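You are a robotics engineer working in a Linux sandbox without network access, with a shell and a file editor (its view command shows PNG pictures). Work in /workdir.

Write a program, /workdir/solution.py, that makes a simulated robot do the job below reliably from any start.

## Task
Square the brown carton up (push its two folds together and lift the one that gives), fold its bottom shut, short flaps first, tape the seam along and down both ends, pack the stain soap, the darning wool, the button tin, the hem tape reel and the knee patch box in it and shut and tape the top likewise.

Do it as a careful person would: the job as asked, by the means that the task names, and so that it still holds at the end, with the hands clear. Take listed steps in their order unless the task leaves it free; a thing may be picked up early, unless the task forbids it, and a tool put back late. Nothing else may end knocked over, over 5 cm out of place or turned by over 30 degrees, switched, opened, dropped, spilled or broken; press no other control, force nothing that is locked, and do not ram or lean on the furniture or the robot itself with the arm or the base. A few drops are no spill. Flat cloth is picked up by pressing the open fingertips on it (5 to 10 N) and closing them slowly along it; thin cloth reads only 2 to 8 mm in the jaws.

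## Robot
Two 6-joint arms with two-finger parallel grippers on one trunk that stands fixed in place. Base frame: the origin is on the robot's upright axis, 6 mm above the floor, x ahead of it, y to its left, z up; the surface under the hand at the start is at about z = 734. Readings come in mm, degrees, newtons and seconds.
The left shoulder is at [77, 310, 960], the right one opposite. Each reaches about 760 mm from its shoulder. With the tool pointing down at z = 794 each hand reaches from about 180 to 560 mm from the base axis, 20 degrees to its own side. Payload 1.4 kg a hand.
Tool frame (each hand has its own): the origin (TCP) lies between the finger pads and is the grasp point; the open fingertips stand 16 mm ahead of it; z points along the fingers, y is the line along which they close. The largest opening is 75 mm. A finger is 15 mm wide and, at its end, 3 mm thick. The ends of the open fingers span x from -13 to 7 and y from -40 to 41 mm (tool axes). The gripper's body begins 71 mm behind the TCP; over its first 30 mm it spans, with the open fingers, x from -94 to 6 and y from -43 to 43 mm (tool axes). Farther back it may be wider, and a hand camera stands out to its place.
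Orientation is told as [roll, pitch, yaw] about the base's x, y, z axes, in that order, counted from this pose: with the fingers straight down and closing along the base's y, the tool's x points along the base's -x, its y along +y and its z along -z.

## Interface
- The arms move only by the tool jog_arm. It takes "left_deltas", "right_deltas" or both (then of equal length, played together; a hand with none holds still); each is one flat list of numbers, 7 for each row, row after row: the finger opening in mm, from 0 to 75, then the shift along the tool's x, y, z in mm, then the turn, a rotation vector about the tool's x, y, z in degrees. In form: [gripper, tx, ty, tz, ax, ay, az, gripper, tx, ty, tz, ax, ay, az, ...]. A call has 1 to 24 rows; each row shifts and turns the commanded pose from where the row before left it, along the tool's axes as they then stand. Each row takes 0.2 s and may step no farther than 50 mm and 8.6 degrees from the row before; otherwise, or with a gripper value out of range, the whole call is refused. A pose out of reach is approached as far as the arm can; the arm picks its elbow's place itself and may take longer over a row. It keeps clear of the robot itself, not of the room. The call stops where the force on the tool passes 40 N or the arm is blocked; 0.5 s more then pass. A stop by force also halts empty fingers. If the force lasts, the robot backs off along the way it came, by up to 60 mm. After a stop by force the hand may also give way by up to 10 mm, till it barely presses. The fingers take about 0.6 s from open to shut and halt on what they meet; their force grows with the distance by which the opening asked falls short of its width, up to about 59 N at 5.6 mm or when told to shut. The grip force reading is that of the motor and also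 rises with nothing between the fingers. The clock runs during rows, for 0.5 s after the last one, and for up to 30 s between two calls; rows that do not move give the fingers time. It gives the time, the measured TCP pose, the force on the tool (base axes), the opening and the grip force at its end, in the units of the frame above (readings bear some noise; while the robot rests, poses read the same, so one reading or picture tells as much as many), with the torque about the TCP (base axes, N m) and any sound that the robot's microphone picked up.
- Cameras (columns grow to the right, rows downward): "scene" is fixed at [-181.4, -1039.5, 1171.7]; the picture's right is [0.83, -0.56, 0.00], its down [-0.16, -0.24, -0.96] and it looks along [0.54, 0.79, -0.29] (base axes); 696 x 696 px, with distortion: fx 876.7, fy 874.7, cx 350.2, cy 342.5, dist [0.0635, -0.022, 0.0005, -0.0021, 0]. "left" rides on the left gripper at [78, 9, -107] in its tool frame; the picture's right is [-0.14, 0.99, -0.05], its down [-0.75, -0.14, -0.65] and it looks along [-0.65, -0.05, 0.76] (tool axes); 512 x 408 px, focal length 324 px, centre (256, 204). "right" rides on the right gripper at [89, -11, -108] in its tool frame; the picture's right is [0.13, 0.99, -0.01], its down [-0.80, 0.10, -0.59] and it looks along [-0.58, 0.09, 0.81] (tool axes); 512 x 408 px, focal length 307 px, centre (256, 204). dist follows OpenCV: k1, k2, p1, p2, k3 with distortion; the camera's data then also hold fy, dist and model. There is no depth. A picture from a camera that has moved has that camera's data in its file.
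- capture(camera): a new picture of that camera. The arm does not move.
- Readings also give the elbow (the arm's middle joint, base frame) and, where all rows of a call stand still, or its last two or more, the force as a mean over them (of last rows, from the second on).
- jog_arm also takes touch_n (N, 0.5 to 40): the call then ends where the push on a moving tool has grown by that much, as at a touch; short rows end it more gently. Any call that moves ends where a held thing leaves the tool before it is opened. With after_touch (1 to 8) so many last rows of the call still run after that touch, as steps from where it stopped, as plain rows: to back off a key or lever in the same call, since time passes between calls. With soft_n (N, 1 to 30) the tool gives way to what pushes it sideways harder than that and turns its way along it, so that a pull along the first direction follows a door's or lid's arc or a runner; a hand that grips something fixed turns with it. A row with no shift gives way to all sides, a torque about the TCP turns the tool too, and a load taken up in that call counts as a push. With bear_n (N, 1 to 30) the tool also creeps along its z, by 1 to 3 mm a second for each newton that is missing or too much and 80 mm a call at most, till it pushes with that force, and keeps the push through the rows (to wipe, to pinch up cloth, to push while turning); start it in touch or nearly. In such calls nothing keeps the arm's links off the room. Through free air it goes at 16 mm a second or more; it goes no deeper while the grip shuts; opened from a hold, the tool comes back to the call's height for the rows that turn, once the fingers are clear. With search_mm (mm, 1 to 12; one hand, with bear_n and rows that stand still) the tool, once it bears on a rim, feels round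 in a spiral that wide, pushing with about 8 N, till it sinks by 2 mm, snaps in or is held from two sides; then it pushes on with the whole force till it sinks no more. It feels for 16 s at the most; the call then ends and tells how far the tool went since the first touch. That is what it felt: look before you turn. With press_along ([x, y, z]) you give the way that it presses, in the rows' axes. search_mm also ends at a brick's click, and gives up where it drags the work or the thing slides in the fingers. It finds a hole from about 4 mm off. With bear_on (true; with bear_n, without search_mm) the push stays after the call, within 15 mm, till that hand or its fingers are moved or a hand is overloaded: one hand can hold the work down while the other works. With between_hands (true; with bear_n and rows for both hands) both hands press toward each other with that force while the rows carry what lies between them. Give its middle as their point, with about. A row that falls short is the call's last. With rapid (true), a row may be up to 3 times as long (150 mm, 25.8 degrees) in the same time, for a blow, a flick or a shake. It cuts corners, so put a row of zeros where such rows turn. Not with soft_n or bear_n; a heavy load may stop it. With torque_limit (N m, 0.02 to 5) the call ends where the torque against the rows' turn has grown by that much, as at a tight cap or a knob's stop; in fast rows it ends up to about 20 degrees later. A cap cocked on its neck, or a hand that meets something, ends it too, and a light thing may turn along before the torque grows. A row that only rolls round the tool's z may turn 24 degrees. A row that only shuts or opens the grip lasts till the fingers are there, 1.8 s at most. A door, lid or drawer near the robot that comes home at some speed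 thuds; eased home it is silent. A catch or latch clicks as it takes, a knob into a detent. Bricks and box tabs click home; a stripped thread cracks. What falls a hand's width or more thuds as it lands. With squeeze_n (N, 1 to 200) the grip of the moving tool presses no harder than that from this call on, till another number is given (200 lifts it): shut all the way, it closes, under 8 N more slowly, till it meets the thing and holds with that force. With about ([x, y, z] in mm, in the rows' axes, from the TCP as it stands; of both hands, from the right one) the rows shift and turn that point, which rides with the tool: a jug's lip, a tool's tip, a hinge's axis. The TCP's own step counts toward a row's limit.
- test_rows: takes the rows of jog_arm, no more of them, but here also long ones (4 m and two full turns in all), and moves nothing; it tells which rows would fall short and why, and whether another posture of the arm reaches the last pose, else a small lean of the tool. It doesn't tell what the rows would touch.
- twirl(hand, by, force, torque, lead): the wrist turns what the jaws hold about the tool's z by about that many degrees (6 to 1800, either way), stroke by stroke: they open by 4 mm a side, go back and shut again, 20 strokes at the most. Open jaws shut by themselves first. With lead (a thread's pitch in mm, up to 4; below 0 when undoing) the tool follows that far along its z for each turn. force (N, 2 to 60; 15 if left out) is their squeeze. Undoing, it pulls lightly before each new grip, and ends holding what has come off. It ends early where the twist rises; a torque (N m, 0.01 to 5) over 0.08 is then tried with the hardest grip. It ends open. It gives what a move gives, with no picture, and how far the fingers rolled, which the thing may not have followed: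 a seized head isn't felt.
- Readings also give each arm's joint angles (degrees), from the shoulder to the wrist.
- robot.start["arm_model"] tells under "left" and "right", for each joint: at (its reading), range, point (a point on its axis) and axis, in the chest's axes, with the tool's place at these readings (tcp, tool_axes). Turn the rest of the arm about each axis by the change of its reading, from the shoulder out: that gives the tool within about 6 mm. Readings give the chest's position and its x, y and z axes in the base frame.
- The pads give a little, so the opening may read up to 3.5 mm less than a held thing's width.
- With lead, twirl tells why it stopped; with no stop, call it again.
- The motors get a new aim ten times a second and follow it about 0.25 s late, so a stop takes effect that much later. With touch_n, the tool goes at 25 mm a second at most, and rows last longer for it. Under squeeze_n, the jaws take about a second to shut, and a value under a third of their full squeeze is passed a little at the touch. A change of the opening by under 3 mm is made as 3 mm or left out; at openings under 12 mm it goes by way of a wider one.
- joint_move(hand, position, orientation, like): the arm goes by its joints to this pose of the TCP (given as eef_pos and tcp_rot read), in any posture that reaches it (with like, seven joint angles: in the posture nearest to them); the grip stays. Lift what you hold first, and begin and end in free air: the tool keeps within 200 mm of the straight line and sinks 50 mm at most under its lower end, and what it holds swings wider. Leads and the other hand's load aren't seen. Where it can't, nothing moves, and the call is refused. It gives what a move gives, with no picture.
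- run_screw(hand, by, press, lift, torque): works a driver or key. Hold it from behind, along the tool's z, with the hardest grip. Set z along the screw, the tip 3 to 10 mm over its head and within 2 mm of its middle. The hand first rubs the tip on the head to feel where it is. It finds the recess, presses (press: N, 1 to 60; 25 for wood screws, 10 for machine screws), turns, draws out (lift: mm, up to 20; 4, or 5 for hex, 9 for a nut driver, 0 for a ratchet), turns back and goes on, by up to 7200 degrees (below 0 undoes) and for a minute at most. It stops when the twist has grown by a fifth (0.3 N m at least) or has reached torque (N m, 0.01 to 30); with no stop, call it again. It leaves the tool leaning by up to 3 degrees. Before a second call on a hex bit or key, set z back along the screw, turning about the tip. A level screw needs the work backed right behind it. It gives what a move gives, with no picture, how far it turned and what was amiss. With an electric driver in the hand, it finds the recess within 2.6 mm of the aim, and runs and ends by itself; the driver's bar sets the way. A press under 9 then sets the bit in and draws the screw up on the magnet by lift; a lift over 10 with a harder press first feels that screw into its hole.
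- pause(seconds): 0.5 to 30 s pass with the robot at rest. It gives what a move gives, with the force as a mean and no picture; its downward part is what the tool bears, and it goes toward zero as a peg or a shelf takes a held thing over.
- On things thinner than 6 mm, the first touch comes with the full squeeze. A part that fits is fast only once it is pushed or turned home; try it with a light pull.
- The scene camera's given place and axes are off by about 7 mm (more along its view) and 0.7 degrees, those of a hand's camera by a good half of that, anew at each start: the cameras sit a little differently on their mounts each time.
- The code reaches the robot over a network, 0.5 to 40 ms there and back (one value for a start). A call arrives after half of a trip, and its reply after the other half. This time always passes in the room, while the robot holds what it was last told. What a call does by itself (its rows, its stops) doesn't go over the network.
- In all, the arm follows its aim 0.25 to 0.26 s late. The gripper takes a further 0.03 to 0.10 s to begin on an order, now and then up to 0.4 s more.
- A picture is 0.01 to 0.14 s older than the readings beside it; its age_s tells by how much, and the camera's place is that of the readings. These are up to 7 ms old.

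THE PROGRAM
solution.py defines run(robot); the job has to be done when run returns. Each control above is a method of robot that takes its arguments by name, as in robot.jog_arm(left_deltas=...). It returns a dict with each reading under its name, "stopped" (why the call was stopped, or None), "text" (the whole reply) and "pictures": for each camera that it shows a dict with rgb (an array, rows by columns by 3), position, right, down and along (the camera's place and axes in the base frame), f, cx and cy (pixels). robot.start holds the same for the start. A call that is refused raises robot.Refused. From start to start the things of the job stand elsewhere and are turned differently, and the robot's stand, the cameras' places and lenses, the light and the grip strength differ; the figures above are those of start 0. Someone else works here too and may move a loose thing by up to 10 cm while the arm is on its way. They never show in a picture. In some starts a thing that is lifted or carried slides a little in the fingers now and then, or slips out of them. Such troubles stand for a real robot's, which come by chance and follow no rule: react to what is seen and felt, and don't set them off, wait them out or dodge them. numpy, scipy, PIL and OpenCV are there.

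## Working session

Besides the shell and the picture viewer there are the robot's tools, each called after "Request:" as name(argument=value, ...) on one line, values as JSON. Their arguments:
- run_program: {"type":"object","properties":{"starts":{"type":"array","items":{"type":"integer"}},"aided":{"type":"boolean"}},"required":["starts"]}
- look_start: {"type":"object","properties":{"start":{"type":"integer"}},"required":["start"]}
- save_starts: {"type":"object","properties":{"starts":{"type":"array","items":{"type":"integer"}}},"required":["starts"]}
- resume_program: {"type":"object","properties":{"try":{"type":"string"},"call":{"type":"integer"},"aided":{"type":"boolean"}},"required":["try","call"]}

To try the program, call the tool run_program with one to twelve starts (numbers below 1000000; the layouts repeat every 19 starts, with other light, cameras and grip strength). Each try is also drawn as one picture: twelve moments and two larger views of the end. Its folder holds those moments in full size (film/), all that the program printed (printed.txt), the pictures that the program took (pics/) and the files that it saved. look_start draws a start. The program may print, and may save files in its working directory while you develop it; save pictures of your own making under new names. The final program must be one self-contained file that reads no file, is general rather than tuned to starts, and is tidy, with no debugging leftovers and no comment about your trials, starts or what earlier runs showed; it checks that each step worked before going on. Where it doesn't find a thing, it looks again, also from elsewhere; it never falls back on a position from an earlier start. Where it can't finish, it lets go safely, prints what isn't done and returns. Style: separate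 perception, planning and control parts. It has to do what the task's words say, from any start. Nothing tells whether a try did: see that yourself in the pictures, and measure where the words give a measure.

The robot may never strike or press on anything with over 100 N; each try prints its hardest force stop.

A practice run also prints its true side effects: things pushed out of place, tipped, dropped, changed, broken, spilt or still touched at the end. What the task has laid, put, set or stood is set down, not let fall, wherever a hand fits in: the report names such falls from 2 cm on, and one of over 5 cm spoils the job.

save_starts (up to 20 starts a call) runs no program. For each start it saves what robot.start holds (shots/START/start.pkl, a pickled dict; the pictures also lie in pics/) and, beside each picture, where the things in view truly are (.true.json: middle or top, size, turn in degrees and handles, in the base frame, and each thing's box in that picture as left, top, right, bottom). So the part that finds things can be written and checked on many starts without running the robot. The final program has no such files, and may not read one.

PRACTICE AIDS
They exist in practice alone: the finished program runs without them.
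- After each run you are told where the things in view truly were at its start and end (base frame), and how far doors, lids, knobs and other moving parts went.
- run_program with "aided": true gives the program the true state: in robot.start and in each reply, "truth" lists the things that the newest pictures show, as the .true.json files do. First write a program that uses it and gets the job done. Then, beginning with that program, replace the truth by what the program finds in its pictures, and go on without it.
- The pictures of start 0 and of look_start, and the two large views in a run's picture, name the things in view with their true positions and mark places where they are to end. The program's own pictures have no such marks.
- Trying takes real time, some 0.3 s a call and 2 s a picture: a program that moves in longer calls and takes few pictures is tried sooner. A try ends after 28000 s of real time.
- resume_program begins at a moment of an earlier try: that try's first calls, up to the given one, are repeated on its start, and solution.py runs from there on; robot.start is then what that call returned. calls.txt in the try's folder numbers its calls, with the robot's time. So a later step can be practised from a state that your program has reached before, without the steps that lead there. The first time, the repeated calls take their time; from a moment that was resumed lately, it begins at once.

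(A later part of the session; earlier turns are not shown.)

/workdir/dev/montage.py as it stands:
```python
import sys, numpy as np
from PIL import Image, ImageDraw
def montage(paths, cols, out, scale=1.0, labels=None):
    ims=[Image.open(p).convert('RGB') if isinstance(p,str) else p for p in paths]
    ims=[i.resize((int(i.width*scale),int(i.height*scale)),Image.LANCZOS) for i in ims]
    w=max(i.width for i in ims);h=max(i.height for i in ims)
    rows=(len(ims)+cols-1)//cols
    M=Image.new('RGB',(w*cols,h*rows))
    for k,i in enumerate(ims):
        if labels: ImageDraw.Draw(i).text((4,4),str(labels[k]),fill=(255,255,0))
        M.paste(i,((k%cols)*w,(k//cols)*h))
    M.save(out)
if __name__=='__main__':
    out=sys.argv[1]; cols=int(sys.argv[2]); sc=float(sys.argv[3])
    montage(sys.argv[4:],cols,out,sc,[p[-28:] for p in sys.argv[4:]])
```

```bash
cd /workdir; dev/g 077 123 524 535 . 170; dev/g 077 125 433 486 . 190 | grep -v "go:48 R"; dev/g 077 125 634 682 'take|lay|find_th|held' 190
```

```text
525 go:48 R[388 86 819] m[-5 1 3] F[0 1 -4] g72
526 == stillre [383 92 752] y-8 
      true [385 93 758] y-7
527 take:14 R[391 89 781] m[-6 -1 1] F[0 1 -5] g72
528 take:15 R[387 87 776] m[-2 1 6] F[-1 1 -4] g72
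529 take:16 R[383 91 752] m[1 -2 -5] F[0 1 -6] g72
530 take:17 R[384 90 741] m[0 -1 5] F[0 1 -5] g72
531 take:20 R[386 89 740] m[-1 -1 7] F[0 0 -3] g51
532 take:27 R[386 89 740] m[-2 0 11] F[0 0 -1] g51 held[15 -24 5]
533 take:27 R[383 86 742] m[1 3 14] F[0 1 -1] g51 held[15 -24 5]
534 take:28 R[389 88 818] m[-5 0 3] F[0 1 -2] g51 held[15 -23 5]
MARK 534 button tin
535 == find_held None 
      true [402 68 836] y-60 was [387 91 831] y-60
433 == find_carton C[425 -197 792] y96 u[0 -1 0 2] 
      true C[428 -199 796] y95 u[0 -1 0 0]
MARK 433 stain soap
434 go:48 L[531 119 892] m[0 -1 -1] F[0 0 0] g75
435 == find_thing [595 125 760] y-72 
      true [602 122 763] y-73
436 go:48 L[598 119 831] m[0 -1 0] F[0 0 0] g71
437 == stillre [598 122 753] y-72 
      true [602 122 763] y-73
438 take:14 L[597 120 791] m[2 -2 0] F[1 0 -1] g71
439 take:15 C[427 -199 796] y95 u[0 -1 0 0] L[597 119 787] m[2 -1 4] F[1 -1 -1] g71
440 take:16 C[428 -199 796] y95 u[0 -1 0 0] L[603 118 759] m[-4 0 -3] F[1 -1 -3] g71
441 take:17 L[599 119 752] m[1 -1 4] F[0 0 -1] g71
442 take:20 L[599 119 752] m[0 -1 4] F[0 0 -1] g46
443 take:27 L[599 119 752] m[0 -1 8] F[-1 0 0] g46 held[6 -3 4]
444 take:27 C[427 -199 796] y95 u[0 -1 0 0] L[592 120 752] m[7 -2 13] F[1 0 0] g46 held[6 -2 4]
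445 take:28 C[428 -199 796] y95 u[0 -1 0 0] L[600 119 830] m[-1 -1 1] F[0 0 -1] g46 held[4 -3 4]
447 go:48 C[427 -199 796] y95 u[0 -1 0 0] L[418 45 830] m[4 -3 3] F[1 0 0] g46 held[5 0 1]
448 lay_down:34 L[417 45 790] m[5 -2 3] F[1 0 -1] g46 held[6 1 -1]
449 lay_down:36 L[436 35 782] m[-14 7 -24] F[5 -2 -9] g45 held[8 1 2]
450 lay_down:38 L[438 37 782] m[-16 6 -24] F[4 -2 -11] g45 held[6 0 2]
451 lay_down:41 L[424 45 835] m[-3 -3 -2] F[1 -1 -2] g45 held[4 1 1]
!! Setback: the stain soap met something on its way down.
452 go:48 C[428 -199 796] y95 u[0 -1 0 0] L[309 31 1022] m[0 0 1] F[0 0 1] g45 held[-1 0 -1]
454 == find_carton C[425 -197 791] y96 u[0 0 0 1] 
      true C[428 -199 796] y95 u[0 -1 0 0]
MARK 454 stain soap
455 == find_held [307 34 1026] y-49 
      true [306 36 1029] y-47 was [307 36 1030] y-47
457 go:48 L[595 122 837] m[2 -1 0] F[1 0 0] g45 held[3 1 9]
458 lay_down:34 C[427 -199 796] y95 u[0 -1 0 0] L[591 122 788] m[6 -1 4] F[0 0 1] g45 held[4 1 9]
459 lay_down:36 C[428 -199 796] y95 u[0 -1 0 0] L[601 121 759] m[-4 0 -2] F[0 -1 0] g45 held[5 0 10]
460 lay_down:38 L[599 121 753] m[-2 0 4] F[0 0 -3] g45 held[5 1 10]
461 lay_down:44 L[599 122 753] m[-2 -1 0] F[0 -1 0] g45 held[5 0 10]
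462 lay_down:46 L[598 120 753] m[-2 1 0] F[0 0 0] g63
463 lay_down:47 L[600 121 841] m[-4 0 -4] F[0 0 -1] g63
464 go:48 L[535 117 892] m[-2 2 -4] F[0 0 -1] g72
465 == find_thing [597 127 759] y-72 
      true [603 126 763] y-73
466 go:48 L[603 119 836] m[-3 2 -6] F[0 0 -1] g72
467 == stillre [599 127 753] y-72 
      true [603 126 763] y-73
468 take:14 L[599 122 789] m[2 -2 2] F[1 -1 -1] g72
469 take:15 L[600 121 788] m[0 -1 2] F[1 -1 -1] g72
470 take:16 L[602 121 757] m[-1 0 -1] F[0 0 -1] g72
471 take:17 L[602 121 757] m[-1 0 -1] F[0 0 0] g72
472 take:20 L[601 121 754] m[0 0 2] F[-1 0 0] g46
473 take:27 L[602 121 754] m[-1 0 6] F[-1 1 1] g46 held[5 -1 4]
474 take:27 L[596 122 754] m[5 -1 11] F[0 0 1] g46 held[5 -1 4]
475 take:28 L[600 121 828] m[0 0 3] F[0 0 0] g46 held[4 -1 4]
477 go:48 C[427 -199 796] y95 u[0 -1 0 0] L[415 42 829] m[7 0 4] F[1 0 -1] g46 held[6 3 0]
478 lay_down:34 L[413 44 789] m[8 -2 4] F[2 -1 -2] g46 held[6 2 0]
479 lay_down:36 L[437 37 784] m[-15 6 -26] F[6 -3 -10] g45 held[5 0 2]
480 lay_down:38 L[438 35 784] m[-16 7 -26] F[6 -2 -14] g45 held[5 1 2]
481 lay_down:41 L[422 45 832] m[-1 -3 1] F[0 -1 -1] g45 held[3 0 1]
!! Setback: the stain soap met something on its way down.
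482 go:48 C[428 -199 796] y95 u[0 -1 0 0] L[309 37 1023] m[0 2 0] F[0 1 2] g45 held[-2 1 -1]
484 == find_carton C[425 -197 791] y96 u[0 0 0 0] 
      true C[428 -199 796] y95 u[0 -1 0 0]
MARK 484 stain soap
485 == find_held [307 41 1026] y-48 
      true [305 43 1029] y-46 was [307 42 1030] y-46
635 == find_held [307 33 1029] y-49 
637 go:48 L[599 124 835] m[-1 0 3] F[1 0 0] g45 held[4 1 10]
638 lay_down:34 L[594 124 789] m[4 -1 4] F[1 0 1] g45 held[5 0 10]
639 lay_down:36 L[600 122 757] m[-2 1 0] F[1 -1 0] g45 held[5 0 9]
640 lay_down:38 L[599 123 754] m[-1 1 3] F[1 0 -4] g45 held[5 0 9]
641 lay_down:44 L[599 123 754] m[-1 1 0] F[1 0 0] g45 held[5 0 10]
642 lay_down:46 L[599 122 755] m[-1 2 0] F[1 0 0] g63
643 lay_down:47 L[604 123 841] m[-6 1 -4] F[0 -1 -2] g63
645 == find_thing [597 130 759] y-75 
648 take:14 L[600 124 791] m[0 0 0] F[1 -1 -1] g73
649 take:15 L[599 123 789] m[1 1 2] F[0 0 0] g73
650 take:16 L[603 119 764] m[-3 4 -8] F[1 0 -3] g73
651 take:17 L[603 119 764] m[-3 5 -8] F[2 0 -4] g73
652 take:20 L[601 118 761] m[-1 6 -5] F[1 0 -3] g33
653 take:22 L[604 117 762] m[-4 7 -6] F[1 0 -3] g71
659 == find_thing [548 170 759] y-76 
663 take:14 L[546 171 788] m[1 2 -2] F[0 0 0] g71
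664 take:15 L[546 173 787] m[1 -1 -1] F[1 0 -1] g71
665 take:16 C[427 -199 796] y95 u[0 -1 0 0] L[548 169 753] m[0 3 -2] F[0 1 2] g71
666 take:17 L[549 171 752] m[-1 1 0] F[0 1 2] g71
667 take:20 L[548 171 750] m[0 0 1] F[0 0 2] g45
668 take:27 C[428 -199 796] y95 u[0 -1 0 0] L[546 174 750] m[2 -2 6] F[-1 1 4] g45 held[6 -4 5]
669 take:27 L[548 171 758] m[0 1 2] F[0 0 2] g45 held[6 -5 5]
670 take:28 L[551 173 829] m[-4 0 -3] F[0 0 0] g45 held[4 -4 5]
672 go:48 C[427 -199 796] y95 u[0 -1 0 0] L[418 39 830] m[-3 4 -1] F[0 0 -2] g45 held[2 0 1]
673 lay_down:34 L[415 41 790] m[0 2 -1] F[0 0 -1] g45 held[1 -1 2]
674 lay_down:36 L[419 37 780] m[-3 6 -26] F[-1 -1 -9] g45 held[2 -1 3]
675 lay_down:38 L[420 37 781] m[-4 6 -27] F[-1 -1 -13] g45 held[2 -1 2]
676 lay_down:41 L[422 39 833] m[-7 3 -4] F[-1 -1 -4] g45 held[0 -1 0]
677 go:48 C[428 -199 796] y95 u[0 -1 0 0] L[310 36 1024] m[-1 3 -1] F[0 0 0] g45 held[-3 1 -2]
680 == find_held [305 39 1024] y-27 
681 go:48 L[548 166 837] m[-3 2 -2] F[2 1 -4] g45 held[3 0 8]
682 lay_down:34 L[543 169 786] m[3 -1 4] F[2 0 -3] g45 held[4 1 9]
682 lay_down:36 L[543 169 786] m[3 -1 4] F[2 0 -3] g45 held[4 1 9]
```

```bash
cd /workdir; grep -n -A1 "^64 ==" runs/077_start125/log.txt | cut -c1-200; grep -n "moved\|Someone" runs/077_start125/printed.txt | head; ls runs/077_start125/d_04*; dev/py dev/ov.py .8 3 077_start125/d_0454 077_start125/d_0435 077_start123/d_0535 077_start123/d_0460 077_start123/d_0514
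```

```text
33:64 == find_thing [427 -567 769] y-11 (1.5s) 
34-      true [431 -573 772] y-7
35:64 == find_thing [595 123 758] y-71 (1.6s) 
36-      true [602 121 763] y108
37:64 == find_thing [377 122 765] y69 (1.7s) 
38-      true [381 121 769] y67
39:64 == find_thing [411 42 760] y24 (0.5s) 
40-      true [416 40 763] y21
41:64 == find_thing [453 136 760] y22 (0.4s) 
42-      true [458 134 763] y21
43:64 == find_thing [508 88 756] y-46 (1.3s) 
44-      true [514 86 760] y-46
45:64 == find_scene 740.6 C[457 -234 747] y-97 t89 sq2 u[0 0 0 0] ['[481 108 741] y21', '[427 -567 769] y-11', '[595 123 758] y-71', '[377 122 765] y69', '[411 42 760] y24', '[453 136 760] y22', '[508
46-      true 743.0 C[461 -235 750] y-97 t90 sq2 u[0 0 0 0] ['[431 -573 772] y-7', '[486 107 746] y21', '[602 121 763] y108', '[381 121 769] y67', '[416 40 763] y132', '[458 134 763] y-48', '[514 86 7
runs/077_start125/d_0419_find_carton.pkl
runs/077_start125/d_0423_still_there.pkl
runs/077_start125/d_0433_find_carton.pkl
runs/077_start125/d_0435_find_thing.pkl
runs/077_start125/d_0437_still_there.pkl
runs/077_start125/d_0454_find_carton.pkl
runs/077_start125/d_0455_find_held.pkl
runs/077_start125/d_0465_find_thing.pkl
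runs/077_start125/d_0467_still_there.pkl
runs/077_start125/d_0484_find_carton.pkl
runs/077_start125/d_0485_find_held.pkl
runs/077_start125/d_0495_find_thing.pkl
runs/077_start125/d_0497_still_there.pkl
```

View /workdir/view/a.png

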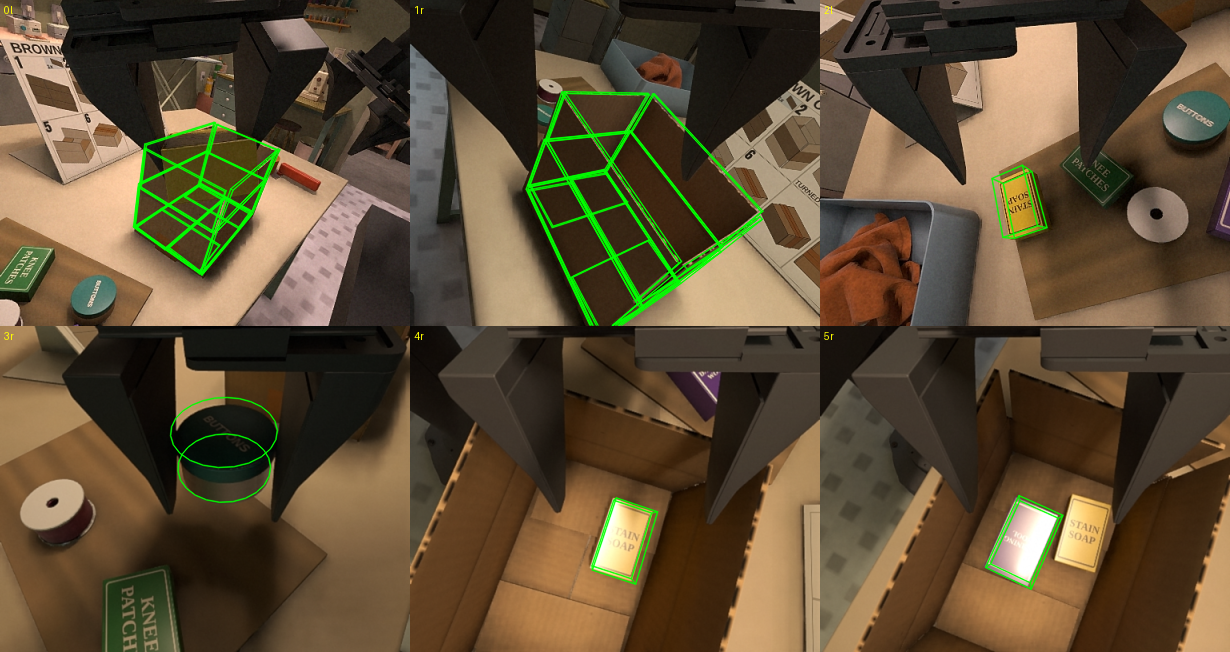

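```bash
cd /workdir; cp -r src old/src_ctx13; cat dev/ed.py; sed -n '1,82p' src/55_plans.py | grep -n "def " ; sed -n '/^def room/,/^def plan_look/p' src/55_plans.py | head -60; grep -n "def settle" -A22 src/*.py | cut -d- -f3- | head -60; grep -n "def best_of" -A18 src/00_head.py | cut -d- -f2-
```

```text
def sub(f,a,b,n=1):
    import glob
    if not f.startswith('/'): f=glob.glob('/workdir/src/%s*'%f)[0]
    s=open(f).read(); assert s.count(a)>=1,(f,a); assert n==0 or s.count(a)==1,('many',f,a); open(f,'w').write(s.replace(a,b))
def cut(f,a,b,new):
    """replace from marker a up to (not including) marker b"""
    import glob
    if not f.startswith('/'): f=glob.glob('/workdir/src/%s*'%f)[0]
    s=open(f).read(); i=s.index(a); j=len(s) if b is None else s.index(b,i+1); open(f,'w').write(s[:i]+new+s[j:])
9:def room(scene, hand, opening, keep=WHOLE_FINGERS, without=None):
15:def settle(score, spread, start, what, at_least=-6, **search):
22:def pointing(azimuth, pitch, roll=0):
26:def unseen_space(hand):
31:def survey_postures(space, mount, start, count, seed):
52:def plan_look(space, mount, target, azimuth, elevation, distance, present):
54:    def tool(x):
58:    def score(x):
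68:def way_out(space, pose, direction, steps):
72:        def moved(x, tip=apply(way[-1], TIP), step=step):
75:        def score(x):
def room(scene, hand, opening, keep=WHOLE_FINGERS, without=None):
    """Space of a hand at work, without the carton; keep tells how much of the fingers must stay clear."""
    balls = hand_balls(hand, opening)
    return Space(hand, balls[balls[:, 2] < keep], scene.floor, scene.blocks(without))


def settle(score, spread, start, what, at_least=-6, **search):
    x, best = best_of(score, spread, np.array(start, float), **search)
    if best < at_least:
        raise Trouble(f'no posture was found to {what}')
    return x


def pointing(azimuth, pitch, roll=0):
    return turn('z', azimuth) @ turn('y', 90 + pitch) @ turn('z', roll)


def unseen_space(hand):
    """What is safe before anything has been seen: well above the table and near the robot."""
    return Space(hand, hand_balls(hand, 75), TABLE_AT_MOST + 80, [Block(shift(900, 0, 900), vec(260, 900, 500))])


def survey_postures(space, mount, start, count, seed):
    """Postures as unlike as can be from which the camera sees the table, in a short order."""
    hand = space.hand
    q = np.random.default_rng(seed).uniform((-55, -35, -50, -30, -60, -100), (55, 50, 45, 82, 60, 100), (12000, 6))
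    camera = forward(hand, q) @ mount
    sight = axis(camera @ turn('x', PAST_FINGERS), 'z')
    distance = (place(camera)[:, 2] - TABLE_AT_MOST) / np.maximum(-sight[:, 2], .01)
    seen = place(camera) + distance[:, None] * sight
    fit = ((distance < 480) & (sight[:, 2] < -.5) & (np.abs(seen[:, 0] - 530) < 140) & (place(camera)[:, 0] > 150)
           & (np.abs(seen[:, 1] - (0 if hand == 'left' else -230)) < (220 if hand == 'left' else 340)))
    q = q[fit]
    q = q[space.clearance(q) > 40]
    chosen = [q[0]]
    while len(chosen) < count:
        chosen.append(q[norm((q[:, None] - chosen) / q.std(0)).min(1).argmax()])
    ordered = [start]
    while chosen:
        ordered.append(chosen.pop(np.abs(chosen - ordered[-1]).sum(1).argmin()))
    return forward(hand, np.array(ordered[1:]))


def plan_look(space, mount, target, azimuth, elevation, distance, present):

    x, best = best_of(score, spread, np.array(start, float), **search)
    if best < at_least:
        raise Trouble(f'no posture was found to {what}')
    return x


def pointing(azimuth, pitch, roll=0):
    return turn('z', azimuth) @ turn('y', 90 + pitch) @ turn('z', roll)


def unseen_space(hand):
    """What is safe before anything has been seen: well above the table and near the robot."""
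    return Space(hand, hand_balls(hand, 75), TABLE_AT_MOST + 80, [Block(shift(900, 0, 900), vec(260, 900, 500))])


def survey_postures(space, mount, start, count, seed):
    """Postures as unlike as can be from which the camera sees the table, in a short order."""
    hand = space.hand
    q = np.random.default_rng(seed).uniform((-55, -35, -50, -30, -60, -100), (55, 50, 45, 82, 60, 100), (12000, 6))
    camera = forward(hand, q) @ mount
    sight = axis(camera @ turn('x', PAST_FINGERS), 'z')
    distance = (place(camera)[:, 2] - TABLE_AT_MOST) / np.maximum(-sight[:, 2], .01)
158:def best_of(score, spread, start=0, rounds=8, count=120):
    """Parameters with the highest score, and that score, by a narrowing random search."""
    rng = np.random.default_rng(0)
    spread = np.array(spread, float)
    kept = np.atleast_2d(start + 0 * spread)
    for k in range(rounds):
        size = count * (3 if k == 0 else 1)
        trials = kept[rng.integers(len(kept), size=size)] + rng.normal(size=(size, len(spread))) * spread * .62**k
        trials = np.r_[kept, trials]
        scores = score(trials)
        kept = trials[np.argsort(-scores)[:rounds + 1 - k]]
    return kept[0], scores.max()


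class Trouble(Exception):
    """A step that could not be done."""
```

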